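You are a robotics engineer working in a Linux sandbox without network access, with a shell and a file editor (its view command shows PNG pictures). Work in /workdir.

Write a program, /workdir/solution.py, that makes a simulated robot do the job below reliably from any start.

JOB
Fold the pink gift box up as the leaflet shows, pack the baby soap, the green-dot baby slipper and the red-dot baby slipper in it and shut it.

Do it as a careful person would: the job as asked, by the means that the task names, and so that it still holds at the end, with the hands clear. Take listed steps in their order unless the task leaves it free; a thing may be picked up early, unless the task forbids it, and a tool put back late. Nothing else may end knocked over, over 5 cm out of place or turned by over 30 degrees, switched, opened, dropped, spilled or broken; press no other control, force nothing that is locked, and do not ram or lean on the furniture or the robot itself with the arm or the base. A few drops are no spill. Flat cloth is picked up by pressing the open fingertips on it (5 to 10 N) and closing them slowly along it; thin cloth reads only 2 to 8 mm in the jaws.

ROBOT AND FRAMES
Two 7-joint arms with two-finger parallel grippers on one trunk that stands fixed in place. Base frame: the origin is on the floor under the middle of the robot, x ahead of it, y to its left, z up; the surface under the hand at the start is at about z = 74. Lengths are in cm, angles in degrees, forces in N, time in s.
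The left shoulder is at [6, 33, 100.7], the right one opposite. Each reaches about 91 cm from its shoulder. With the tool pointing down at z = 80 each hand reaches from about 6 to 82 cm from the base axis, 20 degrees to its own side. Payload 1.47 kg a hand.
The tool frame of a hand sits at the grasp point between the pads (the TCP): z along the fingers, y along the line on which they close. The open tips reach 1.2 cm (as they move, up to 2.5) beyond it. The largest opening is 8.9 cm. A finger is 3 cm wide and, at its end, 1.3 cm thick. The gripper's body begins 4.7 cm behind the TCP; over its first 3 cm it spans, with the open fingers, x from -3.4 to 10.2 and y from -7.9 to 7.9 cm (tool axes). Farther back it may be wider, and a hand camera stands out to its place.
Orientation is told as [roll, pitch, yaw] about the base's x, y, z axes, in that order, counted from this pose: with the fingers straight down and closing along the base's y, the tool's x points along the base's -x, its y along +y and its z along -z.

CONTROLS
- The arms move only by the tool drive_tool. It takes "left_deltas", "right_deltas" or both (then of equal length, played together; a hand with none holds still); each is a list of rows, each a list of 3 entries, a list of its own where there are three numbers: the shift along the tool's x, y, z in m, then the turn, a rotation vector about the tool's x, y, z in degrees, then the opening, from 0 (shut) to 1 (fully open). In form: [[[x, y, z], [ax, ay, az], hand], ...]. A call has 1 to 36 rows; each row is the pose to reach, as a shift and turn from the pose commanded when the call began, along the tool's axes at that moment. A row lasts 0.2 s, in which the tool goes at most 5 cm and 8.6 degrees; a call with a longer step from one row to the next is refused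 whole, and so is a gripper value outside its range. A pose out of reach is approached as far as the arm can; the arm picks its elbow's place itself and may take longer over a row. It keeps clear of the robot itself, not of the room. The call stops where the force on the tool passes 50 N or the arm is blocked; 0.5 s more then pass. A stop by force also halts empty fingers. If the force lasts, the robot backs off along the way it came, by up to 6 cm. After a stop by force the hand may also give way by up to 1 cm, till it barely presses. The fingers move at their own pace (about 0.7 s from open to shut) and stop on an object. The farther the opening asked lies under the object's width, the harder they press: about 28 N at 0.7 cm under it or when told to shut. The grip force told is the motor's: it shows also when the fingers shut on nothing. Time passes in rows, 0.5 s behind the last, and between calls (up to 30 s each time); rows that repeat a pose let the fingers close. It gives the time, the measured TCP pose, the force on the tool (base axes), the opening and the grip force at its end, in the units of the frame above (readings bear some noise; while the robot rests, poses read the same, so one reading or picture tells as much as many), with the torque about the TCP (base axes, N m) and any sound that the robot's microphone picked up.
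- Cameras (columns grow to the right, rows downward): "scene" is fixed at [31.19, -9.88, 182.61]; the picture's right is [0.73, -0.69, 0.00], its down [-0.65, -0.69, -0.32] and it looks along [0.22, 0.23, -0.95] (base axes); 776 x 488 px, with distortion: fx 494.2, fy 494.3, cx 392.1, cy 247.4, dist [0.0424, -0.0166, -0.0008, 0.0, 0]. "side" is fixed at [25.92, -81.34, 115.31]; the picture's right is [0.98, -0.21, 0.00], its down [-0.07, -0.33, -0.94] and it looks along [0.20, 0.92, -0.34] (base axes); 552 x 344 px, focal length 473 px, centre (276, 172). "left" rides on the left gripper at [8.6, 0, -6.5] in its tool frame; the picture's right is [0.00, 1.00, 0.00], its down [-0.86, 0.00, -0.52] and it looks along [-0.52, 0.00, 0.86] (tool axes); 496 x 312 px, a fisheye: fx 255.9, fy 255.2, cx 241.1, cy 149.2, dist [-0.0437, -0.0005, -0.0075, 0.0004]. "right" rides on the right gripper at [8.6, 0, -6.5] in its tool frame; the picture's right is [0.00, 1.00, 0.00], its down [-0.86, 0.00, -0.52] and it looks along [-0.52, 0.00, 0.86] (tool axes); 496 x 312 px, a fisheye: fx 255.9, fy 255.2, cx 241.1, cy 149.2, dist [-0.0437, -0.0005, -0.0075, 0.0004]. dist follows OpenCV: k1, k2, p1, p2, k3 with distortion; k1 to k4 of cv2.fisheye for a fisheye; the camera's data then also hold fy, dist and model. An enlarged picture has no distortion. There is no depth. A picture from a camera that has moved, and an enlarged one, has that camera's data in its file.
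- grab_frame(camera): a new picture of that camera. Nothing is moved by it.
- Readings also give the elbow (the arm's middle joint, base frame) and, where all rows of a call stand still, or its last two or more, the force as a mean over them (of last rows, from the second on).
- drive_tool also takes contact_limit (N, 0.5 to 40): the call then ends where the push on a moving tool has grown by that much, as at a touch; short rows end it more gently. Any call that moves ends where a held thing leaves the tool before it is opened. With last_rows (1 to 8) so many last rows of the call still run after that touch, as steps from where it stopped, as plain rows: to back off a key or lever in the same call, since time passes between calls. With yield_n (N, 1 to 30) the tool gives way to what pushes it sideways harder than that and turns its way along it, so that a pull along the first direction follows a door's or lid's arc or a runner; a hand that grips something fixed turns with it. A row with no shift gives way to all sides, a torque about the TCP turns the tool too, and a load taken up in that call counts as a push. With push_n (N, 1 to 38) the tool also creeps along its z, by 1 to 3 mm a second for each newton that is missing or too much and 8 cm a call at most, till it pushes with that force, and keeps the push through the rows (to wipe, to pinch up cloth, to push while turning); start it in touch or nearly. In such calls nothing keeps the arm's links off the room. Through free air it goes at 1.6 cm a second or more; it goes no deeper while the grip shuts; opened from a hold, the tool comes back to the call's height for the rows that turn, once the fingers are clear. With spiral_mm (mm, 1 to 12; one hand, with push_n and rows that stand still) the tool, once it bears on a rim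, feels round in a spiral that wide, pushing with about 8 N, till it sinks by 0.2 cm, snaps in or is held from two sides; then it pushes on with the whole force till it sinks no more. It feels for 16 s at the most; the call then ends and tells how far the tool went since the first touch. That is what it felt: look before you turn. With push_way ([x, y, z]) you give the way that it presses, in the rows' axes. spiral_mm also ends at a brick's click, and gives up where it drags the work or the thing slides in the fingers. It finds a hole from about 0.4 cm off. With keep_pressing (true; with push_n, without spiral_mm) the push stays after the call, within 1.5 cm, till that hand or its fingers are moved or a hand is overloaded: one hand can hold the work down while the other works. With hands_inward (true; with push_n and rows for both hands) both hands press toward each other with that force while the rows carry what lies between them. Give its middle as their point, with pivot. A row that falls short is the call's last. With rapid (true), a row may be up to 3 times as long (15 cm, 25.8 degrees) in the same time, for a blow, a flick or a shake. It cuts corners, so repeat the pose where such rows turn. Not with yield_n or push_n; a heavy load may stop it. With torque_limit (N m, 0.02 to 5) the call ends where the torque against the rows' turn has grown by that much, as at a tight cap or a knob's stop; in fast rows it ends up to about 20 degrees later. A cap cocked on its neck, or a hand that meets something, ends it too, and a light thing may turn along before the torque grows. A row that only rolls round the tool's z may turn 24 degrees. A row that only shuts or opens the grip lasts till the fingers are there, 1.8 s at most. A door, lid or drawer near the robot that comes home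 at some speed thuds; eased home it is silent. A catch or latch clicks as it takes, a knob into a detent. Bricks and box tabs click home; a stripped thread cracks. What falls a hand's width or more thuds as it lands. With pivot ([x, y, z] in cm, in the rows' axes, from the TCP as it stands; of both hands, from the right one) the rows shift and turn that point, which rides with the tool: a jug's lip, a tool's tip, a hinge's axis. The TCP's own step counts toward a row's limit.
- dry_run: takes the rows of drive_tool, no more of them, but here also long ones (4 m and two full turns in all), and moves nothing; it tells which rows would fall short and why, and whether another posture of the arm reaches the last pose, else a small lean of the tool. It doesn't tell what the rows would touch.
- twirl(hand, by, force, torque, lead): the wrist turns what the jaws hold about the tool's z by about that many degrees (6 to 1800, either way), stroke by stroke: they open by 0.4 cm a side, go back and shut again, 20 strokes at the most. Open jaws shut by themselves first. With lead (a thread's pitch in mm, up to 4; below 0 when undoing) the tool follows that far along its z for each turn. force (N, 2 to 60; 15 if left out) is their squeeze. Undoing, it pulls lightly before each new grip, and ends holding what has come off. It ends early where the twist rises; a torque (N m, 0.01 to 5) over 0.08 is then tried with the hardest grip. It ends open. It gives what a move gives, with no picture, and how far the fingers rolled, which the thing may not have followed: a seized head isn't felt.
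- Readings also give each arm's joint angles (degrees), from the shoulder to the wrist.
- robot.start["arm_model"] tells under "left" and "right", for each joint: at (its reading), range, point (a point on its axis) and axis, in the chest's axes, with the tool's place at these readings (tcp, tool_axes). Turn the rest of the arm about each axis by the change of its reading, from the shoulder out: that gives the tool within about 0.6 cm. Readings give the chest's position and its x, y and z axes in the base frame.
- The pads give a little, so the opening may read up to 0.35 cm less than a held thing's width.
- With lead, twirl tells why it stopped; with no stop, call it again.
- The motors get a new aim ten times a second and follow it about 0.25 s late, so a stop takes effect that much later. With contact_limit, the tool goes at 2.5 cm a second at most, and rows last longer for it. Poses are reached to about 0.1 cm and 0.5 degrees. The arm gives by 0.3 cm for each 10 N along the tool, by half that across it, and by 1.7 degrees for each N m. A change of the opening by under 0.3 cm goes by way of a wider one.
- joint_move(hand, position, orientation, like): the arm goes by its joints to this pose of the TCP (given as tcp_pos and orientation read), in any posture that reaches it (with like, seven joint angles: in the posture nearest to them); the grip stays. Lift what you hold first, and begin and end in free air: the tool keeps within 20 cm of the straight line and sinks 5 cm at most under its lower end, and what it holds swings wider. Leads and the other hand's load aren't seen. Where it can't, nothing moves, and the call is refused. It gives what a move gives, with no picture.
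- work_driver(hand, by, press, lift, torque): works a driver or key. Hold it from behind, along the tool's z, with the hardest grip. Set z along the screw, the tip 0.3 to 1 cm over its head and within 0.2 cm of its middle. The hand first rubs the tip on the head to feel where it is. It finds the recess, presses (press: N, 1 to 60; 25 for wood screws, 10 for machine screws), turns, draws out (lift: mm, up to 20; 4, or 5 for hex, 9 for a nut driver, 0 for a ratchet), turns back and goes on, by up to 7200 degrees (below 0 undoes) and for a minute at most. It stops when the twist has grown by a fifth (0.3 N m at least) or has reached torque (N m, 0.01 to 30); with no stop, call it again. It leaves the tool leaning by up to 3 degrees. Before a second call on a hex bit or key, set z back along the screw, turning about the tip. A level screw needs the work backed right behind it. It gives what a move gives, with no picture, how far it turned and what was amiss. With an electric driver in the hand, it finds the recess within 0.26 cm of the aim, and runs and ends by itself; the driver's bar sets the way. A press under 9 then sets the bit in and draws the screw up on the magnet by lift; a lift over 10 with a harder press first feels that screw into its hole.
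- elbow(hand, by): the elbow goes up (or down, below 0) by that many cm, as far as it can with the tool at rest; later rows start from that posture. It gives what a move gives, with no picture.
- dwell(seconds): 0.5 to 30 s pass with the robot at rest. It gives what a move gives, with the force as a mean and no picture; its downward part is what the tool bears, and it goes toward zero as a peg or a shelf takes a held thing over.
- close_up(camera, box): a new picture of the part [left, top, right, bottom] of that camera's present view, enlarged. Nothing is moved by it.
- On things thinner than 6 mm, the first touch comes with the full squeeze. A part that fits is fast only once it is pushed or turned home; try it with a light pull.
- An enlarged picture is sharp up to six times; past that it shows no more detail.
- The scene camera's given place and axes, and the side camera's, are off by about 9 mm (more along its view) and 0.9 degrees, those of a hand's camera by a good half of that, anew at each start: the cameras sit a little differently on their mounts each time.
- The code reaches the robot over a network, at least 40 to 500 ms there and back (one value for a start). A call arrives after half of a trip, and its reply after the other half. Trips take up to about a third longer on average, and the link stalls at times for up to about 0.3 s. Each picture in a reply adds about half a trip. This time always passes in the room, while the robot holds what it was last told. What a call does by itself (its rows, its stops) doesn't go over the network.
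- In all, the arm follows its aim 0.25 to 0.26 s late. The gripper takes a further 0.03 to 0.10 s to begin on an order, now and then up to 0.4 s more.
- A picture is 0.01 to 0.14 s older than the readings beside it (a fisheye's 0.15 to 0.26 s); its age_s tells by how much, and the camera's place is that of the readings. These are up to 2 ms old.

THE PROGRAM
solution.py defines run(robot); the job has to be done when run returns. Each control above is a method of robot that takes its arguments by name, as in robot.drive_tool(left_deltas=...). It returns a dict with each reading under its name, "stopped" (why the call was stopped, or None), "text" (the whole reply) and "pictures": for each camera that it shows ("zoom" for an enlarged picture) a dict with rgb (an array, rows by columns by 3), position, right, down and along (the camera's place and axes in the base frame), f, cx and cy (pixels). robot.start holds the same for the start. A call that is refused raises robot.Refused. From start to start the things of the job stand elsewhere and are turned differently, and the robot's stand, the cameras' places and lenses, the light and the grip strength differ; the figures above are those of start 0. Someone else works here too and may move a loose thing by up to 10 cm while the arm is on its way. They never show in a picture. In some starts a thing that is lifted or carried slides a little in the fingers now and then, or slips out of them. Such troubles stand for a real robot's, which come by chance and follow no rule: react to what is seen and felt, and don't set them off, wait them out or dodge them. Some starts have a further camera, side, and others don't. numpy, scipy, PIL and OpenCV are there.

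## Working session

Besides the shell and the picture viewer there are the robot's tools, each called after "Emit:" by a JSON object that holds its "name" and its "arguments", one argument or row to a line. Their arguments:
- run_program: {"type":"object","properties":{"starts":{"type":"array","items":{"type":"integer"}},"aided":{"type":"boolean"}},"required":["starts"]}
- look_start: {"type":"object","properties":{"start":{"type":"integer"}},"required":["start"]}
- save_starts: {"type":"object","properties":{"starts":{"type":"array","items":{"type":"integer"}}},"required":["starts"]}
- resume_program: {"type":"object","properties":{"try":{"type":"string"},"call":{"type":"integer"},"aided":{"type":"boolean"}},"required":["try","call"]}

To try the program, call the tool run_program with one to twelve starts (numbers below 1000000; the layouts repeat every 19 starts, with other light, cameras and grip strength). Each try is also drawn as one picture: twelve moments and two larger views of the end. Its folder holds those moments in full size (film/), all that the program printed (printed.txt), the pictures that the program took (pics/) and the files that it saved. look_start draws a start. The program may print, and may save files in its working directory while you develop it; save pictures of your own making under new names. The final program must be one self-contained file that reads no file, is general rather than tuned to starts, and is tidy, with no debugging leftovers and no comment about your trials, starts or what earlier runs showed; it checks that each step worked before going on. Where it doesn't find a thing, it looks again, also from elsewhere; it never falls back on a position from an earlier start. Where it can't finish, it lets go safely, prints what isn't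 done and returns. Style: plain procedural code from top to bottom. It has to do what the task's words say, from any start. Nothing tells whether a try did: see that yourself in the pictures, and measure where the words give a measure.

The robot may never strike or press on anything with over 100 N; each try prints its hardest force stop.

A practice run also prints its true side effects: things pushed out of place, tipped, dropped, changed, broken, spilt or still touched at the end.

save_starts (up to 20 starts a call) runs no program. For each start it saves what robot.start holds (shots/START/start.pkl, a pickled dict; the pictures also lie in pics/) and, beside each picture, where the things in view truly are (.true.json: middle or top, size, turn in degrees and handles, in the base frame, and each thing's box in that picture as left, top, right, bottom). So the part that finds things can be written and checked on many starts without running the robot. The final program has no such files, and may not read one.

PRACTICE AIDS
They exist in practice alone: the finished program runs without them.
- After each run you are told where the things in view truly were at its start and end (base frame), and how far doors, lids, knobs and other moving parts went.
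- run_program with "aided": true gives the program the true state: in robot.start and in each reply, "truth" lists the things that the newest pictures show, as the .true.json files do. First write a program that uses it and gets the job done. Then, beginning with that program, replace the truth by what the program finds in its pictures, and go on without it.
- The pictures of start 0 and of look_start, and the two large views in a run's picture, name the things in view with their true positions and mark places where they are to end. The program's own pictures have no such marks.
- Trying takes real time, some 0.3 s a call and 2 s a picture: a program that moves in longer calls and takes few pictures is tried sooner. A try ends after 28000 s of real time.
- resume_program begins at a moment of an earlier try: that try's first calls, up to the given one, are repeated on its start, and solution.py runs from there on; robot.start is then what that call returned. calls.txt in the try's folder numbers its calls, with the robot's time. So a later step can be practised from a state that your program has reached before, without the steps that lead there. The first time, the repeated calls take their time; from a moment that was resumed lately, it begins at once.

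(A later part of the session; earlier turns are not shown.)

```bash
cd /workdir/dev; cat see.py plan.py
```

```text
View = namedtuple("View", "hand tint clear position axes focal centre dist")
CELL = 0.5
CLOSE_SPANS = (30, 20, 12, 8, 6)
GRID = np.stack(np.meshgrid(np.arange(0, 100, CELL), np.arange(-65, 70, CELL), indexing="ij"), -1)

# Log ratios red/green and blue/green, less those of the table, and how far off they may be.
COLOURS = {"table": (0, 0, 0.16, 0.12), "pink": (0.47, -0.08, 0.42, 0.42), "cream": (0.16, -0.21, 0.26, 0.26),
           "soap": (-0.06, -0.105, 0.22, 0.11), "red": (0.95, -0.21, 0.55, 0.55)}


def ring(corners, z=0.0):
    """Points along a closed outline, about half a centimetre apart."""
    corners = np.array(corners, float)
    edges = [np.linspace(a, b, 2 + int(np.linalg.norm(b - a) / 0.5))[:-1] for a, b in zip(corners, np.roll(corners, -1, 0))]
    points = np.concatenate(edges)
    return np.c_[points, np.full(len(points), z)]


def both_halves(half):
    return list(half) + [(-x, y) for x, y in half[::-1]]


BLANK = [ring(both_halves([(10.5, -12.24), (13.6, -11.8), (16, -10.4), (16, -6.6), (16.92, -6.28), (17.2, -5.85), (23.5, -5.55), (23.5, 5.55), (17.2, 5.85),
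                           (16.92, 6.28), (16, 6.6), (16, 10.4), (13.6, 11.8), (10.5, 12.3), (12, 13.4), (13.1, 14.5), (14.1, 16), (14.9, 17.5), (14.9, 21.7),
                           (9.7, 23.5), (9.25, 24.2), (9.25, 27.6), (8.6, 29.0), (7.1, 29.66)]), CARD)]
BOX = [ring(both_halves([(10.97, -6.3), (10.97, 6.3)]), z) for z in (0.1, 2, 4, RIM + 0.2)]
SOLE = both_halves([(1.0, -5.35), (1.8, -4.7), (2.35, -3.7), (2.5, -2.5), (2.42, -1), (2.25, 1), (2.15, 3.5), (1.8, 4.6), (1.0, 5.4)])
SLIPPER = [ring(SOLE, 0.4), ring(SOLE, 1.4), ring(both_halves([(1.2, -4), (1.8, -2.5), (1.8, 0.8)]), 2.4), ring(both_halves([(0.7, -1.5), (0.8, 0.8)]), 3.1)]
DOT = [ring([vec(*cs(angle)) + (0, 2.65) for angle in range(0, 360, 45)])]
BAR = [ring(both_halves([(2.5, -3.9), (2.5, 3.9)]), z) for z in (0.1, 1.2, 2.4)]
Item = namedtuple("Item", "name faces colour dot spot")
ITEMS = (Item("baby soap", BAR, "soap", None, (0, 0.3, 0.1)),
         Item("green-dot baby slipper", SLIPPER, "cream", "green", (-5.6, 0.5, 1.65)),
         Item("red-dot baby slipper", SLIPPER, "cream", "red", (5.6, 0.5, 1.65)))


def placed(points, place):
    """Points of a thing in the base frame. Its place is x, y, its heading and, if it is lifted, its height above the table."""
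    return points @ turn(UP, place[2]).T + (place[0], place[1], S.table + sum(place[3:]))


def project(view, points, mount=None):
    """Where points in the base frame show in a fisheye picture."""
    mount = S.mount[view.hand] if mount is None else mount
    local = ((points - view.position) @ view.axes - mount[:3]) @ Rotation.from_rotvec(mount[3:], degrees=True).as_matrix()
    radius = np.hypot(local[..., 0], local[..., 1]) + 1e-9
    angle = np.arctan2(radius, local[..., 2])
    bent = angle * np.polyval([*view.dist[::-1], 1], np.minimum(angle, 1.3) ** 2)
    return local[..., :2] * (bent / radius)[..., None] * view.focal + view.centre


def sample(image, pixels):
    pixels = np.asarray(pixels, np.float32).reshape(len(pixels), -1, 2)
    return cv2.remap(image.astype(np.float32), pixels, None, cv2.INTER_LINEAR)


def shadow(shape, outlines):
    """The pixels that lie within any of some outlines."""
    mask = np.zeros(shape[:2], np.uint8)
    for outline in outlines:
        cv2.fillPoly(mask, [np.round(outline * 16).astype(np.int32)], 1, shift=4)
    return mask


def view_of(hand, picture):
    """A hand camera's picture as colours relative to the table's, with the fingers and the dark corners masked."""
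    logs = np.log(cv2.GaussianBlur(picture["rgb"].astype(np.float32), (0, 0), 0.8) + 4)
    tint = np.dstack([logs[..., 0] - logs[..., 1], logs[..., 2] - logs[..., 1], logs[..., 1]])
    if hand not in S.tint:
        smooth = cv2.blur(tint, (5, 5))[tint[..., 2] > 3.6]
        blueness = smooth[:, 1] - smooth[:, 0]
        S.tint[hand] = np.median(smooth[blueness > np.percentile(blueness, 93) - 0.12], axis=0)
    view = View(hand, tint - S.tint[hand], None, vec(*picture["position"]), np.array([picture[key] for key in ("right", "down", "along")]).T,
                vec(picture["f"], picture["fy"]), vec(picture["cx"], picture["cy"]) - 0.5, vec(*picture["dist"]))
    p, R, width = measured(hand)
    finger = np.array([(x, width / 2 + y, z) for x in (-1.8, 1.8) for y, z in
                       ((-0.2, reach(width) + 0.25), (1.5, reach(width) + 0.25), (-0.2, -2), (4.2, -3), (-0.9, -5), (5, -5))])
    hulls = [cv2.convexHull(project(view, finger * (1, side, 1) @ R.T + p).astype(np.float32))[:, 0] for side in (-1, 1)]
    rows, columns = np.indices(tint.shape[:2])
    clear = (shadow(tint.shape, hulls) == 0) & (rows < 0.93 * len(tint)) & (np.hypot(columns - view.centre[0], rows - view.centre[1]) < 0.97 * view.focal[0])
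    return view._replace(clear=clear)


def look(hand):
    wait(0.5)
    return view_of(hand, note(S.robot.grab_frame(camera=hand))["pictures"][hand])


def likeness(view, colour):
    """For each pixel, from 0 to 1, how much it has a colour."""
    red, blue, light = view.tint.transpose(2, 0, 1)
    if colour == "shade":
        return np.clip(-light, 0, 1)
    if colour == "green":
        return np.clip(np.minimum(0.16 - red, -0.32 - 2 * blue) / 0.3, 0, 1) * (light > -1.3)
    return np.clip(1 - np.linalg.norm((view.tint[..., :2] - COLOURS[colour][:2]) / COLOURS[colour][2:], axis=-1), 0, 1) * (light > -1.3)


def edges_seen(view, image, faces, place, span):
    """Points on a thing's silhouette, with the normal there and the place across it at which its colour ends."""
    outlines = [project(view, placed(face, place)) for face in faces]
    normals = []
    for outline in outlines:
        along = np.roll(outline, -1, 0) - np.roll(outline, 1, 0)
        sense = np.sign(cv2.contourArea(outline.astype(np.float32), True))
        normals.append(sense * along[:, ::-1] * (1, -1) / (np.linalg.norm(along, axis=1, keepdims=True) + 1e-9))
    points, pixels, normals = np.concatenate(faces), np.concatenate(outlines), np.concatenate(normals)
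    steps = np.arange(-span - 3, span + 3.1, 0.5)
    lines = pixels[:, None] + steps[:, None] * normals[:, None]
    outside = sample(shadow(image.shape, outlines), lines)[:, (steps > 1.2) & (steps < 4.2)].max(1) < 0.3
    keep = outside & (sample(view.clear, lines).min(1) > 0.99)
    if not keep.any():
        return np.zeros((0, 3)), np.zeros((0, 2)), np.zeros(0), 0
    profile = np.clip(2 * sample(image, lines[keep]) - 0.5, 0, 1)
    windows = np.lib.stride_tricks.sliding_window_view(profile, 13, axis=1)
    drop = windows[..., :6].mean(-1) - windows[..., 7:].mean(-1)
    best = (drop - 0.1 * np.abs(steps[6:-6]) / span).argmax(1)
    found = drop[np.arange(len(best)), best] > 0.45
    across = (pixels * normals).sum(1)[keep] + steps[6:-6][best]
    return points[keep][found], normals[keep][found], across[found], keep.sum()


def fit(views, faces, colour, place, spans=(12, 8, 6, 3, 3), calibrate=False):
    """Move a thing till its silhouette lies on the edges in the pictures. Gives its place and the share of edge that matches."""
    images, n = [likeness(view, colour) for view in views], len(place)
    values = np.r_[place, S.mount["left"], S.mount["right"]] if calibrate else vec(*place)
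    for span in spans:
        edges = [edges_seen(view, image, faces, values[:n], span) for view, image in zip(views, images)]
        if sum(len(edge[0]) for edge in edges) < 12:
            if span > spans[-1]:
                continue
            return tuple(place), 0.0

        def misses(values):
            mounts = dict(zip(HANDS, values[n:].reshape(-1, 6)))
            return np.concatenate([(project(view, placed(points, values[:n]), mounts.get(view.hand)) * normals).sum(1) - across
                                   for view, (points, normals, across, _) in zip(views, edges)])

        values = least_squares(lambda values: np.r_[misses(values), values[n:], 0.05 * (values[:n] - place)], values, loss="cauchy", f_scale=span / 4).x
        S.mount.update(zip(HANDS, values[n:].reshape(-1, 6)))
    return tuple(values[:n]), (np.abs(misses(values)) < 0.7 * spans[-1]).sum() / sum(edge[3] for edge in edges)


def chart(views, height):
    """Maps of the table's area at a height: how much each cell has each colour, by the cameras that see it most steeply."""
    points = np.dstack([GRID, np.full(GRID.shape[:2], S.table + height)])
    maps, total = dict.fromkeys([*COLOURS, "green", "shade"], 0.0), 1e-3
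    for view in views:
        pixels, ray = project(view, points), view.position - points
        weight = (sample(view.clear, pixels) > 0.99) * (ray[..., 2] / np.linalg.norm(ray, axis=-1)) ** 8
        total = total + weight
        for colour in maps:
            maps[colour] = maps[colour] + weight * np.clip(2 * sample(likeness(view, colour), pixels) - 0.5, 0, 1)
    return {colour: (values / total).astype(np.float32) for colour, values in maps.items()}


def stamp(faces, heading, margin=0.0, size=81):
    """The cells that a thing covers, round its own origin."""
    outlines = [(face @ turn(UP, heading).T)[:, 1::-1] / CELL + size // 2 for face in faces]
    return grown(shadow((size, size), outlines), margin)


def grown(mask, margin):
    return cv2.distanceTransform((mask == 0).astype(np.uint8), cv2.DIST_L2, 5) * CELL <= margin


def cover(image, cells):
    """For each place on the map, the mean of a map over a stamp that is set down there."""
    return cv2.filter2D(image.astype(np.float32), -1, cells.astype(np.float32) / cells.sum(), borderType=cv2.BORDER_CONSTANT)


def best_place(score, headings):
    """The place with the highest score, and that score, from a function that gives a map for each heading."""
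    found = []
    for heading in headings:
        values = score(heading)
        found.append((values.max(), (*GRID[np.unravel_index(values.argmax(), values.shape)], heading)))
    return max(found)[::-1]


def search_blank(views):
    pink = chart(views, CARD)["pink"]

    def score(heading):
        body = stamp(BLANK, heading, 0, 141)
        return cover(pink, body) - cover(pink, grown(body, 3) & ~body)

    return best_place(score, range(-180, 180, 5))[0]


def search_box(views):
    """The best match for the folded box, with bare table in front of it and at its sides."""
    maps, apron = chart(views, RIM / 2), [ring(both_halves([(17, -11), (17, 3)]))]
    return best_place(lambda heading: cover(maps["pink"], stamp(BOX, heading)) * cover(maps["table"], stamp(apron, heading) & ~stamp(BOX, heading, 1.5)),
                      S.box[2] + np.arange(-45, 46, 5))[0]


def away_from(place):
    return np.linalg.norm(GRID - place[:2], axis=-1)


def item_scores(maps, item, heading):
    """For each place, the match with an item's colour and shape, with its dot in the heel and with table, card or shade around it."""
    ground = np.minimum(maps["table"] + maps["pink"] + maps["shade"], 1)
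    body, dot = stamp(item.faces, heading), stamp(DOT, heading)
    match = cover(maps[item.colour], body & ~dot) * cover(ground, stamp(item.faces, heading, 2) & ~stamp(item.faces, heading, 0.8)) ** 2
    return match * np.minimum(4 * cover(maps[item.dot], dot), 1) if item.dot else match


def find_item(views, item):
    """Note where an item lies, if the pictures show it clearly."""
    scores = partial(item_scores, chart(views, 1.2 if item.dot else 2.0), item)
    place, match = fit(views, item.faces, item.colour, best_place(scores, range(-180, 180, 10))[0])
    found = np.max(scores(place[2]) * (away_from(place) < 1.6)) * match ** 3 > 0.08
    if found:
        S.places[item.name] = place
    return found


def colour_share(view, faces, colour, place):
    """How much of a thing's silhouette has its colour."""
    inside = shadow(view.clear.shape, [project(view, placed(face, place)) for face in faces]) & view.clear
    return (likeness(view, colour)[inside > 0] > 0.35).sum() / max(inside.sum(), 200)


def bare_table(views):
    """The cells in which some picture shows the table itself."""
    points = np.dstack([GRID, np.full(GRID.shape[:2], S.table)])
    seen = [sample(cv2.blur(likeness(view, "table"), (3, 3)) * view.clear, project(view, points)) > 0.5 for view in views]
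    return np.any(seen, axis=0)


LOOKOUTS = ((55, 23, 48, 20), (48, 14, 44, 90), (42, 18, 42, 165))
HAND_ROOM = [ring([(-24, -14), (24, -14), (29, -8), (29, 2), (26, 8), (25, 22), (18, 22), (14, 17), (-14, 17), (-24, 14), (-26, 8), (-29, 2), (-29, -8)])]
FINGER_ROOM = [ring(both_halves([(5.2, -2), (5.2, 2)]))]
ANCHORS = [vec(x, y, CARD) for x, y in both_halves([(6, -9), (13, -8.8), (7, -2), (14, 0), (20.7, -2.5), (20.7, 2.5), (12.8, 9), (12, 19), (6, 15), (6, 21), (5.5, 26.7)])]
ARM_ROOM, WRIST_ROOM = 48.5, 14.5
PRISE_SPOT = vec(6, -12.95, 0)


def overviews(clearance):
    """Pictures of the table from above, again and again from one more pair of places."""
    views = []
    for hand in HANDS:
        rise(hand, clearance, OPEN)
    for x, y, height, bearing in LOOKOUTS * 2:
        for side in (1, -1):
            R = axes(side * bearing, 25, side * bearing + 180)
            swing_to(hand_of(side), Pose(vec(x, -side * y, S.table + height) - R @ vec(8.6, 0, -6.5), R, OPEN))
        views = views[-4:] + [look(hand) for hand in HANDS]
        yield views


def survey(first=False):
    """Find the blank and the items. The first survey also calibrates the cameras and maps the table."""
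    for views in overviews(12):
        if first and len(views) < 2 * len(LOOKOUTS):
            continue
        S.box, match = fit(views, BLANK, "pink", search_blank(views), calibrate=first)
        if match > 0.75 and all(find_item(views, item) for item in ITEMS):
            return map_table(views) if first else None
    raise Trouble("the blank, the soap and the two slippers were not all found")


def footprint(faces, place):
    return shadow(GRID.shape, [(placed(face, place)[:, 1::-1] - GRID[0, 0, ::-1]) / CELL for face in faces]) > 0


def item_cells(items):
    return np.any([footprint(item.faces, S.places[item.name]) for item in items], axis=0)


def gaps(taken):
    """For each cell, how far it is from the cells that are taken; among them it is below zero."""
    outside, inside = (cv2.distanceTransform(mask.astype(np.uint8), cv2.DIST_L2, 5) for mask in (~taken, taken))
    return (outside - inside) * CELL


def map_table(views):
    """Note the table's front edge, the wall at its left and how far each cell is from the things that are to stay where they are."""
    bare = grown(gaps(~bare_table(views)) > 1, 1)
    S.edge = CELL * np.percentile(bare.argmax(0)[bare.any(0)], 25)
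    free = bare | grown(footprint(BLANK, S.box), 0.5) | grown(item_cells(ITEMS), 1.5) | (GRID[..., 0] < S.edge + 1)
    S.room = gaps(~grown(free, 1.5) | (GRID[..., 0] < 14)) - 1.5
    S.wall = np.median(np.where(bare, GRID[..., 1], 0).max(1)[np.abs(GRID[:, 0, 0] - S.edge - 20) < 15])


def least_gap(distances, faces, heading):
    """For each place on the map, the least of a map of distances under a thing that is set down there."""
    return cv2.erode(distances, stamp(faces, heading, 0, 181).astype(np.uint8))


def cheapest(cost):
    return GRID[np.unravel_index(cost.argmin(), cost.shape)]


def crowding(faces, heading):
    """The cost of each place for a thing: high near what has to stay, lower near the items, which can be moved."""
    return 3 * np.maximum(3 - least_gap(S.room, faces, heading), 0) + np.clip(2.5 - least_gap(gaps(item_cells(ITEMS)), faces, heading), 0, 2.5)


def plan_station():
    """The place where the box is folded and packed, with room for the hands and the arms."""
    x, y = GRID.transpose(2, 0, 1)
    cost = crowding(HAND_ROOM, -90) + 4 * np.maximum(y + ARM_ROOM - S.wall, 0) + 0.3 * away_from((47, S.wall - ARM_ROOM - 1))
    return (*cheapest(cost + 100 * ((x < S.edge + 7.5) | (x < 45)) + 20 * np.maximum(x - 47.5, 0)), -90)


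def plan_outset(station):
    """The place where the flat blank lies for its first fold. The finger that lifts its front edge must not catch on the table's edge."""
    x = GRID[..., 0]
    cost = crowding(BLANK, -90) + 0.3 * away_from((42, station[1]))
    return (*cheapest(cost + 100 * ((x < max(S.edge + 8.5, 35)) | (np.abs(x + PRISE_SPOT[1] + 0.6 - S.edge) < 2.6))), -90)


def plan_way(goal):
    """Places for the blank, in short steps from where it lies to a goal, that keep it clear of things and on the table."""
    swing = wrapped(goal[2] - S.box[2])
    headings = S.box[2] + swing * np.r_[np.zeros(8), np.linspace(0, 1, 2 + int(abs(swing) / 5)), np.ones(8)]
    costs = {heading: crowding(BLANK, heading) + 0.15 * np.maximum(S.edge - least_gap(GRID[..., 0], BLANK, heading), 0) for heading in set(headings)}
    totals = [100 * away_from(S.box)]
    for heading, point in zip(headings, np.linspace(S.box[:2], goal[:2], len(headings))):
        totals.append(cv2.erode(totals[-1], np.ones((5, 5), np.uint8)) + costs[heading] + 0.04 * away_from(point))
    way = [(*goal[:2], headings[-1])]
    for heading, total in zip(headings[::-1], totals[:0:-1]):
        way.append((*cheapest(total + 1e4 * (away_from(way[-1]) > 1.5)), heading))
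    return np.array([S.box] + way[::-1])


def plan_stroke(way):
    """Two spots far apart on the blank for the left and the right hand, and the part of a way that they can cover.

    The fingers have to stay over the table and within reach, and on the card even though it lags behind them.
    """
    outlines = [placed(BLANK[0], way[round(0.83 * i)])[:, :2].astype(np.float32) for i in range(len(way))]
    tracks = [np.array([placed(anchor, place)[:2] for place in way]) for anchor in ANCHORS]
    on_card = [np.array([cv2.pointPolygonTest(outline, tuple(point), True) > 0.5 for outline, point in zip(outlines, track)]) for track in tracks]

    def merit(pair):
        left, right = (tracks[i] for i in pair)
        good = (left[:, 1] - right[:, 1] > 22) & (np.abs(way[:, 2] - way[0, 2]) < 100) & on_card[pair[0]] & on_card[pair[1]]
        for hand, track in zip(HANDS, (left, right)):
            stretch = np.linalg.norm(track - SHOULDERS[hand], axis=1)
            good &= (track[:, 0] > S.edge + 2.5) & (stretch > 28) & (stretch < 69)
        return np.argmin(np.r_[good, False]), np.min(left[:, 1] - right[:, 1])

    pair = max((pair for pair in permutations(range(len(ANCHORS)), 2) if np.linalg.norm(ANCHORS[pair[0]] - ANCHORS[pair[1]]) > 25), key=merit)
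    return way[:max(merit(pair)[0], 6)], [ANCHORS[i] for i in pair]


def plan_parking(item, hand, needed):
    """A place on the table for an item, outside the cells that are needed, where the hand can set it down and take it up again."""
    others = gaps(item_cells([other for other in ITEMS if other is not item]))
    spare = np.minimum(gaps(needed), GRID[..., 0] - S.edge).astype(np.float32)
    stretch = away_from(SHOULDERS[hand])
    cost = 0.04 * away_from(S.places[item.name]) + 2 * np.maximum(stretch - 65, 0) + np.maximum(28 - stretch, 0) + 0.5 * np.maximum(GRID[..., 1] + WRIST_ROOM - S.wall, 0)

    def score(heading):
        fixed, loose = (least_gap(distances, item.faces + FINGER_ROOM, heading) for distances in (S.room, others))
        return -(cost + 3 * np.maximum(2.4 - least_gap(spare, item.faces, heading), 0) + 3 * np.maximum(1.5 - np.minimum(fixed, loose - 1.5), 0)
                 + 0.4 * np.maximum(7 - fixed, 0))

    return best_place(score, range(0, 180, 30))[0]
```

```bash
cd /workdir/dev; cat carry.py pack.py main.py aid.py mk.py lg.sh
```

```text
def nearest_hand(place):
    return min(HANDS, key=lambda hand: np.hypot(*np.subtract(place[:2], SHOULDERS[hand])))


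def around(place, height, camera, opening):
    """Fingers on both sides of an item whose underside is at a height. The wrist leans off the wall, and toward easy reach."""
    x, y = np.subtract(place[:2], SHOULDERS[nearest_hand(place)])
    roll = np.clip(2.3 * (place[1] + WRIST_ROOM - S.wall), 0, 12) * cs(camera)[0]
    R = turn((y, -x, 0), np.interp(np.hypot(x, y), (18, 25, 63, 69), (-12, 0, 0, 12))) @ turn((*cs(camera), 0), roll) @ axes(camera, 8, camera)
    return tip_at((place[0], place[1], S.table + height + 1.1), R, 5.0)._replace(width=opening)


def holds_item(hand):
    return S.aim[hand].width == GRIP and S.read[hand + "_width"] > GRIP + 0.8


def camera_bearing(hand, place):
    """Of the two ways to grip an item across, the one that suits the wrist and keeps the camera off the wall."""
    def cost(camera):
        room = S.room.flat[away_from(place[:2] + 11 * vec(*cs(camera))).argmin()]
        twist, swing = (abs(wrapped(camera - bearing)) for bearing in (outward(hand, place), bearing_of(S.aim[hand].R[:, 0])))
        return max(twist - 125, 0) ** 2 / 200 + np.clip(6 - room, 0, 8) / 2 + swing / 500

    return min((place[2] + 90, place[2] - 90), key=cost)


def pick(hand, item, height):
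    """Come down on an item, looking at it twice on the way, and lift it."""
    place = S.places[item.name]
    swing_to(hand, around(place, 13, camera_bearing(hand, place), OPEN))
    if not find_item([look(hand)], item):
        raise Trouble(f"the {item.name} is not where it was")
    place = S.places[item.name]
    camera = camera_bearing(hand, place)
    swing_to(hand, around(place, 13, camera, OPEN))
    go(hand, [around(place, 4.5, camera, OPEN)])
    place, match = fit([look(hand)], item.faces, item.colour, place, CLOSE_SPANS)
    if match < 0.5:
        raise Trouble(f"the {item.name} is not under the hand")
    camera += wrapped(2 * (place[2] + 90 - camera)) / 2
    go(hand, [around(place, 3.5, camera, 7.4)], rest=1)
    go(hand, [around(place, 0, camera, 7.4)], contact_limit=6)
    go(hand, [around(place, 0, camera, opening) for opening in (6, 5.3, 4.6, GRIP)], rest=3)
    go(hand, [around(place, z, camera, GRIP) for z in (1, height)], step=2)
    if not holds_item(hand):
        raise Trouble(f"the {item.name} is not between the fingers")


def release(hand, height):
    rise(hand, height, min(S.read[hand + "_width"] + 1.0, OPEN))


def set_down(hand, item, place, height):
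    """Carry an item at a height to a place on the table and let go of it there."""
    camera = camera_bearing(hand, place)
    glide(hand, around(place, height, camera, GRIP))
    drive({hand: [around(place, 0, camera, GRIP)]}, contact_limit=4)
    release(hand, 12)
    S.places[item.name] = place


def park(item, needed):
    """Move an item out of the way."""
    hand = nearest_hand(S.places[item.name])
    place = plan_parking(item, hand, needed)
    pick(hand, item, 4.5)
    set_down(hand, item, place, 4.5)


def blank_is_there(hands):
    """Look again from close by, and note where exactly the blank lies."""
    place, match = fit([look(hand) for hand in hands], BLANK, "pink", S.box)
    x, y, heading = in_box(place)
    S.box = place
    return match > 0.55 and np.hypot(x, y) < 1.5 and abs(heading) < 5


def slide_blank(way):
    """Press the blank with both hands and slide it along a way, as far as they can go."""
    way, anchors = plan_stroke(way)
    middle = (way[0, 2] + way[-1, 2]) / 2
    ways = {}
    for hand, anchor, camera in zip(HANDS, anchors, (65, -65)):
        ways[hand] = [touching(placed(anchor, place), UP, axes(camera + place[2] - middle, 8, camera + place[2] - middle)) for place in way]
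        swing_to(hand, shifted(ways[hand][0], z=14))
    drive({hand: [shifted(ways[hand][0], z=8)] for hand in HANDS})
    if not blank_is_there(HANDS):
        return
    drive({hand: [shifted(ways[hand][0], z=z) for z in (1, 0.1)] for hand in HANDS}, step=1.5)
    stopped = drive({hand: ways[hand][:1] * 6 + ways[hand] for hand in HANDS}, step=0.7, swing=2.5, push_n=11)
    drive({hand: [shifted(S.aim[hand], z=z) for z in (1, 10)] for hand in HANDS})
    if stopped:
        raise Trouble(f"the blank could not be slid: {stopped}")


def lay_out(station):
    """Clear the items from where the box is worked on, and slide the blank to where it can be folded."""
    for _ in range(16):
        outset = plan_outset(station)
        x, y, heading = in_box(outset)
        ready = abs(x) < 4 and -3 < y < 1.5 and abs(heading) < 7 and S.box[0] < 49.8 and abs(placed(PRISE_SPOT, S.box)[0] - S.edge) > 1.6
        way = np.array([S.box]) if ready else plan_way(outset)
        swept = np.any([footprint(BLANK, place) for place in way], axis=0)
        needed = gaps(swept & ~grown(footprint(BLANK, S.box), 0.5) | footprint(HAND_ROOM, station))
        in_the_way = [item for item in ITEMS if needed[item_cells([item])].min() < 0.4]
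        if ready and not in_the_way:
            return
        try:
            for item in in_the_way:
                park(item, swept | footprint(HAND_ROOM, station))
            if not in_the_way:
                slide_blank(np.r_[way, way[-1:] + np.clip(0.3 * (way[-1] - way[0]), (-1.8, -1.8, -4), (1, 1.8, 4))])
        except Trouble as trouble:
            print(f"Trying again, as {trouble}.")
            let_go()
        survey()
    raise Trouble("the blank could not be laid out for folding")


def let_go():
    """Lower whatever item is held till it rests, open the fingers and draw the hands up."""
    for hand in HANDS:
        if holds_item(hand):
            drive({hand: [shifted(S.aim[hand], z=S.table + 3.4 - S.aim[hand].p[2])]}, contact_limit=4)
        release(hand, 15)


def over_box(x, y, height, opening, camera=-90):
    """The pose that holds an item at a place in the box's frame, by default with the camera away from the lid."""
    return around(placed(vec(x, y, 0), S.box), height, S.box[2] + camera, opening)


def find_box(view):
    """Note where the folded box stands, from a picture that shows its front and its sides."""
    place, match = fit([view], BOX, "pink", S.box, CLOSE_SPANS)
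    if match < 0.4:
        place, match = fit([view], BOX, "pink", search_box([view]), CLOSE_SPANS)
    if match < 0.4:
        raise Trouble("the box is not where it was")
    S.box = place


def beside_box(side, y, opening):
    """A pose beside the box, wide of the lid's wings."""
    return over_box(29 * side, max(y, -4), 9 if opening == GRIP else 13, opening, -90 - 50 * side)


def look_into_box(side):
    """Take a picture from over the box with the empty hand, and note where the box stands."""
    hand = hand_of(side)
    glide(hand, over_box(0, -5, 16, OPEN))
    view = look(hand)
    glide(hand, beside_box(side, -4, OPEN))
    step_aside(side)
    find_box(view)
    return view


def put_in(side, item):
    """Bring the held item over its spot, see how it sits in the fingers, lower it and let go."""
    hand, (x, y, drop) = hand_of(side), item.spot
    glide(hand, over_box(x, -4, 9, GRIP))
    go(hand, [over_box(x, -2, 8, GRIP)])
    view, held = look(hand), placed(vec(x, -2, 0), S.box)
    guesses = [(*held[:2], S.box[2] + heading, 8) for heading in (0, 180)]
    place, match = max((fit([view], item.faces, item.colour, guess, CLOSE_SPANS) for guess in guesses), key=lambda found: found[1])
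    slid, sagged = in_box(place)[1] + 2, 8 - place[3]
    if not holds_item(hand) or match < 0.5 or abs(slid) > 2.2 or sagged > 1.2:
        raise Trouble(f"the {item.name} has slipped in the fingers")
    find_box(view)
    go(hand, [over_box(x, y - slid - 1, 8, GRIP), over_box(x, y - slid, 7.5, GRIP)], step=1.2)
    drive({hand: [over_box(x, y - slid, CARD + drop, GRIP)]}, step=0.5, contact_limit=4)
    if measured(hand).p[2] > over_box(x, y, 3.3, GRIP).p[2] or not holds_item(hand):
        raise Trouble(f"the {item.name} did not go down into the box")
    release(hand, 11)


def lies_in_box(view, item):
    """Whether the item is at its spot, or else anywhere on the box's floor."""
    spot = placed(vec(*item.spot[:2], 0), S.box)
    if colour_share(view, item.faces, item.colour, (*spot[:2], S.box[2], CARD)) > 0.4:
        return True
    return find_item([view], item) and (np.abs(in_box(S.places[item.name])[:2]) < (8.5, 4.5)).all()


def pack(item):
    for _ in range(5):
        origin = S.places[item.name]
        x, y, _ = in_box(origin)
        side = 1 if x > 0 else -1
        hand = hand_of(side)
        try:
            if y > 0:
                swing_to(hand, beside_box(side, y, OPEN))
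            pick(hand, item, 9)
            glide(hand, beside_box(side, y, GRIP))
            go(hand, [beside_box(side, -4, GRIP)])
            put_in(side, item)
        except Trouble as trouble:
            print(f"Trying again, as {trouble}.")
            rise(hand, 13, GRIP if holds_item(hand) else S.aim[hand].width)
            if holds_item(hand):
                glide(hand, beside_box(side, -4, GRIP))
                go(hand, [beside_box(side, y, GRIP)])
                set_down(hand, item, origin, 9)
            x, y, _ = in_box((*S.aim[hand].p[:2], 0))
            if abs(x) > 12 or y > FLOOR_Y:
                glide(hand, beside_box(side, y, OPEN))
                swing_to(hand, beside_box(side, -4, OPEN))
        if lies_in_box(look_into_box(side), item):
            return
        found = any(find_item(views, item) for views in overviews(27))
        for side in (1, -1):
            swing(side, tip_at((25, -2, 31), axes(30, 15, 0)))
            step_aside(side)
        if not found:
            break
    raise Trouble(f"the {item.name} could not be put into the box")


def on_tuck(angle):
    """Shut fingers on the outer face of the tuck flap, which is folded forward from upright by an angle."""
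    c, s = cs(angle)
    normal = vec(0, c, s)
    point = vec(-2.5, FLOOR_Y, RIM + LID) + 4.3 * vec(0, -s, c)
    return touching(point + normal * CARD / 2, normal, turn((1, 0, 0), np.interp(angle, (0, 150), (-8, 22))) @ axes(0, 25, 0))


def on_wing(angle):
    """Shut fingers on the outer face of the lid's wing, which is folded forward by an angle."""
    c, s = cs(angle)
    normal = vec(s, c, 0)
    point = vec(9.7, FLOOR_Y, 11.0) + 3.7 * vec(c, -s, 0)
    toward = np.interp(angle, (0, 60, 140), (10, -15, -30))
    return touching(point + normal * CARD / 2, normal, axes(toward, 55, toward))


def fold_tuck():
    start = on_tuck(-25)
    crease(1, "tuck flap", [shifted(start, x=20, y=-8, z=8), shifted(start, z=6), start], [on_tuck(angle) for angle in np.linspace(-10, 118, 13)], 4,
           [on_tuck(angle) for angle in (100, 80, 55)] + [shifted(on_tuck(55), x=18, y=-4, z=4)])
    step_aside(1)


def fold_wing(side, most):
    start = on_wing(-30)
    crease(side, "lid's wing", [shifted(start, x=5, y=-5, z=3), shifted(start, x=5), start], [on_wing(angle) for angle in np.linspace(-10, most, 14)], 4,
           [on_wing(angle) for angle in (120, 100, 80, 60)] + [shifted(on_wing(60), x=6, z=2)])
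    step_aside(side)


def on_lid(angle, radius):
    """A point on the outer face of the lid, which is lowered from upright by an angle."""
    c, s = cs(angle)
    return vec(0, FLOOR_Y, RIM) + radius * vec(0, -s, c) + CARD / 2 * vec(0, c, s)


def over_corner(angle, tuck, width=4.0):
    """One fingertip on the lid and one on the tuck flap, so that both are led at once."""
    R = turn((1, 0, 0), np.interp(angle, (0, 65), (-12, 25))) @ axes(0, 0, 0)
    normals = np.array([cs(angle), cs(angle + tuck)])
    corner = on_lid(angle, LID)[1:] - CARD / 2 * normals[0]
    back = np.linalg.solve(normals, normals @ corner + CARD / 2 - (0, width * normals[1] @ R[1:, 1]))
    return tip_at((2.0, *back), R, width, -1)


def on_lid_top(angle, width, lean):
    return tip_at(on_lid(angle, 7.9) + (2, 0, 0), turn((1, 0, 0), lean) @ axes(0), width, -1)


def lower_lid():
    """Lead the lid down with the tuck flap bent in, until that is behind the front wall; then press the lid home."""
    start = over_corner(0, 66)
    work(-1, [shifted(start, x=16, y=-4, z=7), shifted(start, y=0.6, z=5), shifted(start, y=0.6, z=2)], step=2.5)
    work(-1, [start, over_corner(0, 92), over_corner(3, 116)], step=0.5)
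    work(-1, [over_corner(angle, np.interp(angle, (30, 60), (116, 121))) for angle in np.linspace(8, 70, 14)], step=0.5)
    work(-1, [on_lid_top(*stage) for stage in ((71, 4.6, 25), (72, 5.5, 24), (73, 6.5, 22), (74, 7.5, 19), (76, 8, 15), (84, 8, 10), (92, 8, 10))], step=0.4, rest=2)
    bear_down("left", 12, 0.5)
    work(-1, [on_lid_top(80, 8, 10), shifted(on_lid_top(80, 8, 10), z=8)], step=1.5)
    step_aside(-1)


def lid_is_down():
    """Whether the box, seen from the side, has the outline of a shut one."""
    return fit([look("right")], BOX, "pink", S.box, CLOSE_SPANS)[1] > 0.75


def shut_box():
    hold_lid(-1)
    fold_tuck()
    fold_wing(1, 141)
    hold_front(1)
    leave_lid(-1)
    fold_wing(-1, 152)
    leave_front(1)
    look_into_box(1)
    lower_lid()
    if not lid_is_down():
        raise Trouble("the lid did not stay shut")


def run(robot):
    S.robot = robot
    note(robot.start)
    S.aim = {hand: measured(hand)._replace(width=OPEN) for hand in HANDS}
    steps = [("fold the box", fold_box)] + [(f"pack the {item.name}", partial(pack, item)) for item in ITEMS] + [("shut the box", shut_box)]
    for done, (_, step) in enumerate(steps):
        try:
            step()
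        except (Trouble, robot.Refused) as trouble:
            print(f"Stopped, as {trouble}. Not done: {'; '.join(name for name, _ in steps[done:])}.")
            with suppress(Trouble, robot.Refused):
                let_go()
            return
    print("The box is folded, packed and shut.")


# ---------------- development helpers
import pickle, traceback, time as _time
np.set_printoptions(precision=2, suppress=True, linewidth=250)
S.truth = {}
S.pics = {}
LOG = open("log.txt", "w")
KEPT = []
def say(*a):
    print(*a, file=LOG, flush=True)
_print = print
def print(*a, **k):
    _print(*a, **k)
    if "file" not in k: _print("PRINT", *a, file=LOG, flush=True)
_note = note
def note(reply):
    for t in (reply.get("truth") or []):
        S.truth[t["name"].replace("pink gift box ", "")] = t
    for k, v in reply.items():
        if "out of reach" in k or "heard" in k or (k == "stopped" and v): say(f"  !! #{S.robot.n}", k, v)
    for k, v in (reply.get("pictures") or {}).items(): S.pics[k] = v
    return _note(reply)
def _project(pic, P):
    P=np.asarray(P,float)-np.asarray(pic['position'],float)
    x=P@np.asarray(pic['right']); y=P@np.asarray(pic['down']); z=P@np.asarray(pic['along'])
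    return np.array([pic['f']*x/z+pic['cx'],pic['f']*y/z+pic['cy']])
def tlook(cam="side", P=(0, 0, 6), half=17):
    if cam not in S.pics:
        try: note(S.robot.grab_frame(camera=cam))
        except S.robot.Refused: return tlook("scene", P, half)
    pic = S.pics[cam]; P = on_box(Pose(vec(*P), np.eye(3), 0)).p if S.box else vec(45, 0, 76)
    c = _project(pic, P); h = half*pic["f"]/np.linalg.norm(P-pic["position"]); H,W = pic["rgb"].shape[:2]
    note(S.robot.close_up(camera=cam, box=[int(max(0,c[0]-h*1.5)),int(max(0,c[1]-h)),int(min(W,c[0]+h*1.5)),int(min(H,c[1]+h))]))
SHORT = {"left ":"L","right ":"R"," wall":"","wall ":"","front ":"f","back ":"b","lid wing":"wing"," flap":""}
def allang():
    out = []
    for k, v in sorted(S.truth.items()):
        if "now" in v and abs(v["now"]) > 1.5:
            for a, b in SHORT.items(): k = k.replace(a, b)
            out.append(f"{k}={v['now']:.0f}")
    return " ".join(out)
def _R(): return turn(UP, S.box[2] if S.box else 0).T
def _O(): return vec(S.box[0], S.box[1], S.table) if S.box else vec(0, 0, S.table)
def tip(hand):
    m = measured(hand); return _R() @ (m.p + m.R @ vec(0, 0, reach(m.width)) - _O())
def tight(s): return s.replace("[ ", "[").replace("  ", " ").replace("  ", " ").replace("  ", " ")
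def state():
    b = S.truth.get("pink gift box")
    if not b or not S.box: return ""
    return f" box{(_R() @ (vec(*b['centre']) - _O())).round(1)} {wrapped(b['yaw']-S.box[2]):.0f}/{b['tilt']} " + allang()
def log(tag, *cams, **k):
    for cam in cams: tlook(cam, **k)
    say(tight(f"#{S.robot.n} {tag} t={S.read['time']:.0f}" + (state() if cams else "")))
def fmt(a):
    if isinstance(a, Item): return a.name[:5]
    if isinstance(a, (tuple, np.ndarray)) and np.size(np.array(a, object)) < 6:
        return "(" + " ".join(fmt(b) for b in a) + ")"
    if isinstance(a, (float, np.floating)): return f"{a:.2f}"
    if isinstance(a, (str, int, bool, np.bool_, np.integer)) or a is None: return str(a)
    return "."
def traced(name, *cams):
    f = globals()[name]
    def g(*a, **k):
        if name not in QUIET: say(f"> #{S.robot.n} {name}", *[fmt(b) for b in a if fmt(b) != "."])
        r = f(*a, **k)
        if r is not None and not isinstance(r, View): say(tight(f"  #{S.robot.n} {name} {' '.join(fmt(b) for b in a if isinstance(b, (str, Item)))} = {fmt(r) if not (isinstance(r, tuple) and isinstance(r[0], tuple)) else fmt(r[0]) + ' ' + fmt(r[1])}"))
        if cams and (PICS or name in ALWAYS): log(name, *cams)
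        if name == STOP: raise SystemExit
        return r
    globals()[name] = g
QUIET = ("fit", "find_item", "plan_station", "plan_outset", "plan_parking", "camera_bearing", "colour_share", "bears_on_card", "search_box", "blank_is_there", "lid_is_down", "lies_in_box")
ALWAYS = ()
for _n in QUIET + ("survey", "park", "pick", "slide_blank", "hold_blank", "grip_front_wall", "hold_front", "hold_lid", "leave_front", "leave_lid", "crease", "put_in", "lay_out", "prise_front", "look_into_box"): traced(_n)
for _n in ("lift_walls", "crease_walls", "fold_ears", "raise_side", "roll_side", "pack", "fold_tuck", "fold_wing", "lower_lid"): traced(_n, "side")
_view_of = view_of
def view_of(hand, picture):
    KEPT.append((S.robot.n, hand, {k: v for k, v in picture.items()}, dict(S.read), dict(S.truth), S.box, {h: m.copy() for h, m in S.mount.items()}))
    return _view_of(hand, picture)
class Spy:
    def __init__(self, robot, n):
        self._r = robot; self.start = dict(robot.start); self.Refused = robot.Refused; self.n = n; self.states = {}
        self.start.setdefault("arm_model", S.model)
    def keep(self):
        self.states[self.n] = pickle.dumps({k: ({h: tuple(p) for h, p in v.items()} if k == "aim" else v) for k, v in vars(S).items() if k not in ("robot", "model", "pics", "room") and not k.startswith("_")})
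    def flush(self):
        self.keep(); self.states["room"] = S.room; pickle.dump(self.states, open("states.pkl", "wb")); pickle.dump(KEPT, open("views.pkl", "wb"))
    def __getattr__(self, name):
        f = getattr(self._r, name)
        def g(**kw):
            self.keep(); self.n += 1
            r = f(**kw)
            if name in ("drive_tool", "joint_move", "dwell", "elbow") and not (name == "dwell" and kw["seconds"] < 1):
                old = S.read; S.read = {**{k: v for k, v in old.items() if "mean force" not in k}, **r}
                hands = [h for h in HANDS if h + "_deltas" in kw or kw.get("hand") == h] or HANDS
                say(tight(f"    . #{self.n} {name[:5]} t={r['time']:.0f} " + " ".join(f"{h[0].upper()}{tip(h).round(2)} F{(_R() @ force(h)).round(1)} w{S.read[h + '_width']} j{np.round(S.read[h + '_joint angles']).astype(int)}" for h in hands)))
                S.read = old
            return r
        return g
_run = run
def run(robot):
    spy = Spy(robot, RESUME[0] if RESUME else 0)
    try:
        if RESUME:
            S.robot = spy
            st = pickle.loads(RESUME[1]); st["aim"] = {h: Pose(*p) for h, p in st["aim"].items()}
            vars(S).update(st); S.room = RESUME[2] and np.frombuffer(__import__("zlib").decompress(RESUME[2]), np.int8).reshape(GRID.shape[:2]).astype(np.float32) / 2; note(robot.start)
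            try: main()
            except Trouble as e: print("TROUBLE", e); log("trouble", "side")
        else:
            _run(spy)
    except SystemExit:
        pass
    except Exception:
        print(traceback.format_exc())
    finally:
        spy.flush()
#!/usr/bin/env python3
# mk.py final | mk.py dev [STOP] [nopics] | mk.py resume RUN CALL 'code'
import sys, glob, pickle, py_compile, os, zlib, numpy as np
os.chdir('/workdir/dev')
src=''.join(open(p).read() for p in ('core.py','see.py','plan.py','carry.py','fold.py','pack.py','main.py'))
mode=sys.argv[1]
if mode!='final':
    src+='\n'+open('model.py').read()+open('aid.py').read()
    res=None; stop=None
    if mode=='resume':
        d=sorted(glob.glob('/workdir/runs/'+sys.argv[2]+'*'))[-1]; st=pickle.load(open(d+'/states.pkl','rb')); n=int(sys.argv[3])
        res=(n,st[n],None if st['room'] is None else zlib.compress(np.clip(st['room']*2,-100,100).round().astype(np.int8).tobytes()))
        code=sys.argv[4]
        src+=open(code).read() if code.endswith('.py') else '\ndef main():\n    '+code+'\n'
    elif len(sys.argv)>2 and sys.argv[2]!='-': stop=sys.argv[2]
    src+=f'\nRESUME = {res!r}\nSTOP = {stop!r}\nPICS = {"nopics" not in sys.argv}\n'
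open('/workdir/solution.py','w').write(src); py_compile.compile('/workdir/solution.py',doraise=True); print('ok',len(src.splitlines()))
#!/bin/bash
# lg.sh RUN_START [from to]  : summary or detail
f=$(ls -d /workdir/runs/$1* | tail -1)/log.txt
if [ -z "$2" ]; then grep -v "^ \. \|find_item.*True\|camera_bearing\|bears_on_card = True\|^> #[0-9]* \(hold_\|leave_\|crease \)" $f | cut -c1-${W:-150}
else awk -v a=$2 -v b=$3 '{ if (match($0,/#[0-9]+/)) { n=substr($0,RSTART+1,RLENGTH-1)+0 } if (n>=a && n<=b) print }' $f | cut -c1-${W:-170}; fi
```

```bash
cd /workdir/dev; ./lg.sh 079_start136 | tail -25; echo; ./lg.sh 079_start151 | tail -12; echo; ./lg.sh 079_start141 0 20; cat /workdir/runs/079_start141/printed.txt | head -20
```

```text
> #111 prise_front 6
> #125 lift_walls (47.00 9.50 -90)
#131 lift_walls t=306 box[0.1 -0. 0.2] 0/1 back=40 front=89
> #131 crease_walls
 #139 bears_on_card right = True
 #144 bears_on_card right = True
#149 crease_walls t=361 box[-0.1 0.6 0.2] 1/0 back=85 front=84 Lbear=-10 Lfear=-4 lid=12 Rbear=-10 Rfear=-4
  !! #153 stopped stopped in row 3 (left hand): the held thing left the tool; the commanded pose is now the measured one
> #157 fold_ears -1
 #160 bears_on_card left = True
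 #164 bears_on_card left = True
#169 fold_ears t=414 box[0. 0.1 0.2] 0/0 back=77 front=90 Lbear=81 Lfear=82 lid=3 Rbear=-10 Rfear=-4
> #176 fold_ears 1
 #179 bears_on_card right = True
 #183 bears_on_card right = True
#188 fold_ears t=467 box[-0. -0.1 0.2] 0/0 back=76 front=90 Lbear=80 Lfear=82 lid=3 Rbear=82 Rfear=81
> #188 raise_side 1
 #195 bears_on_card right = True
#200 raise_side t=493 box[0. 0. 0.2] 0/0 back=76 front=90 Lbear=80 Lfear=82 lid=3 Rbear=90 Rfear=87 Router=90
> #207 raise_side -1
 #214 bears_on_card left = True
#219 raise_side t=533 box[0. 0. 0.2] 0/0 back=76 front=90 Lbear=91 Lfear=86 Louter=90 lid=3 Rbear=82 Rfear=86 Router=47
> #226 roll_side 1
  !! #232 stopped stopped in row 3 (right hand): the held thing left the tool; the commanded pose is now the measured one
PRINT Stopped, as the tabs of an inner wall did not click into their slots. Not done: fold the box; pack the baby soap; pack the green-dot baby slippe

#165 fold_ears t=410 box[0. 0. 0.2] 0/0 back=76 front=90 Lbear=80 Lfear=82 Rbear=80 Rfear=83
> #165 raise_side 1
 #173 bears_on_card right = True
#178 raise_side t=440 box[-0.1 0.1 0.2] 0/0 back=76 front=90 Lbear=80 Lfear=82 Rbear=90 Rfear=86 Router=90
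> #185 raise_side -1
 #192 bears_on_card left = True
#197 raise_side t=485 box[-0.1 0.1 0.2] 0/0 back=76 front=90 Lbear=91 Lfear=86 Louter=90 Ltop=2 Rbear=80 Rfear=86 Router=47
> #204 roll_side 1
  !! #213 heard click, click
#224 roll_side t=543 box[-0. -0.3 0.2] 0/0 back=90 front=86 Lbear=87 Lfear=82 Louter=46 Ltop=2 Rbear=90 Rfear=90 Rinner=92 Router=90 Rtop=88
> #231 roll_side -1
PRINT Stopped, as an inner wall did not roll over. Not done: fold the box; pack the baby soap; pack the green-dot baby slipper; pack the red-dot baby 

> #0 survey
 . #1 drive t=2 L[43.28 16.39 28.26] F[0.2 0.2 0. ] w8.87 j[ 40 -14 -14 120 -4 74 -153]
 . #2 drive t=3 R[50.65 -19.6 22.09] F[0. -0. 0.1] w8.85 j[-70 26 96 116 -27 70 -142]
PRINT Stopped, as it found no way there; nothing moved. Not done: fold the box; pack the baby soap; pack the green-dot baby slipper; pack the red-dot baby slipper; shut t
 . #4 drive t=5 L[43.28 16.38 28.27] F[-0.1 0. -0. ] w8.87 j[ 40 -14 -14 120 -4 74 -153]
 . #5 drive t=7 R[50.65 -19.6 22.09] F[0.1 -0.1 -0.1] w8.85 j[-70 26 96 116 -27 70 -142]
Stopped, as it found no way there; nothing moved. Not done: fold the box; pack the baby soap; pack the green-dot baby slipper; pack the red-dot baby slipper; shut the box.
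```

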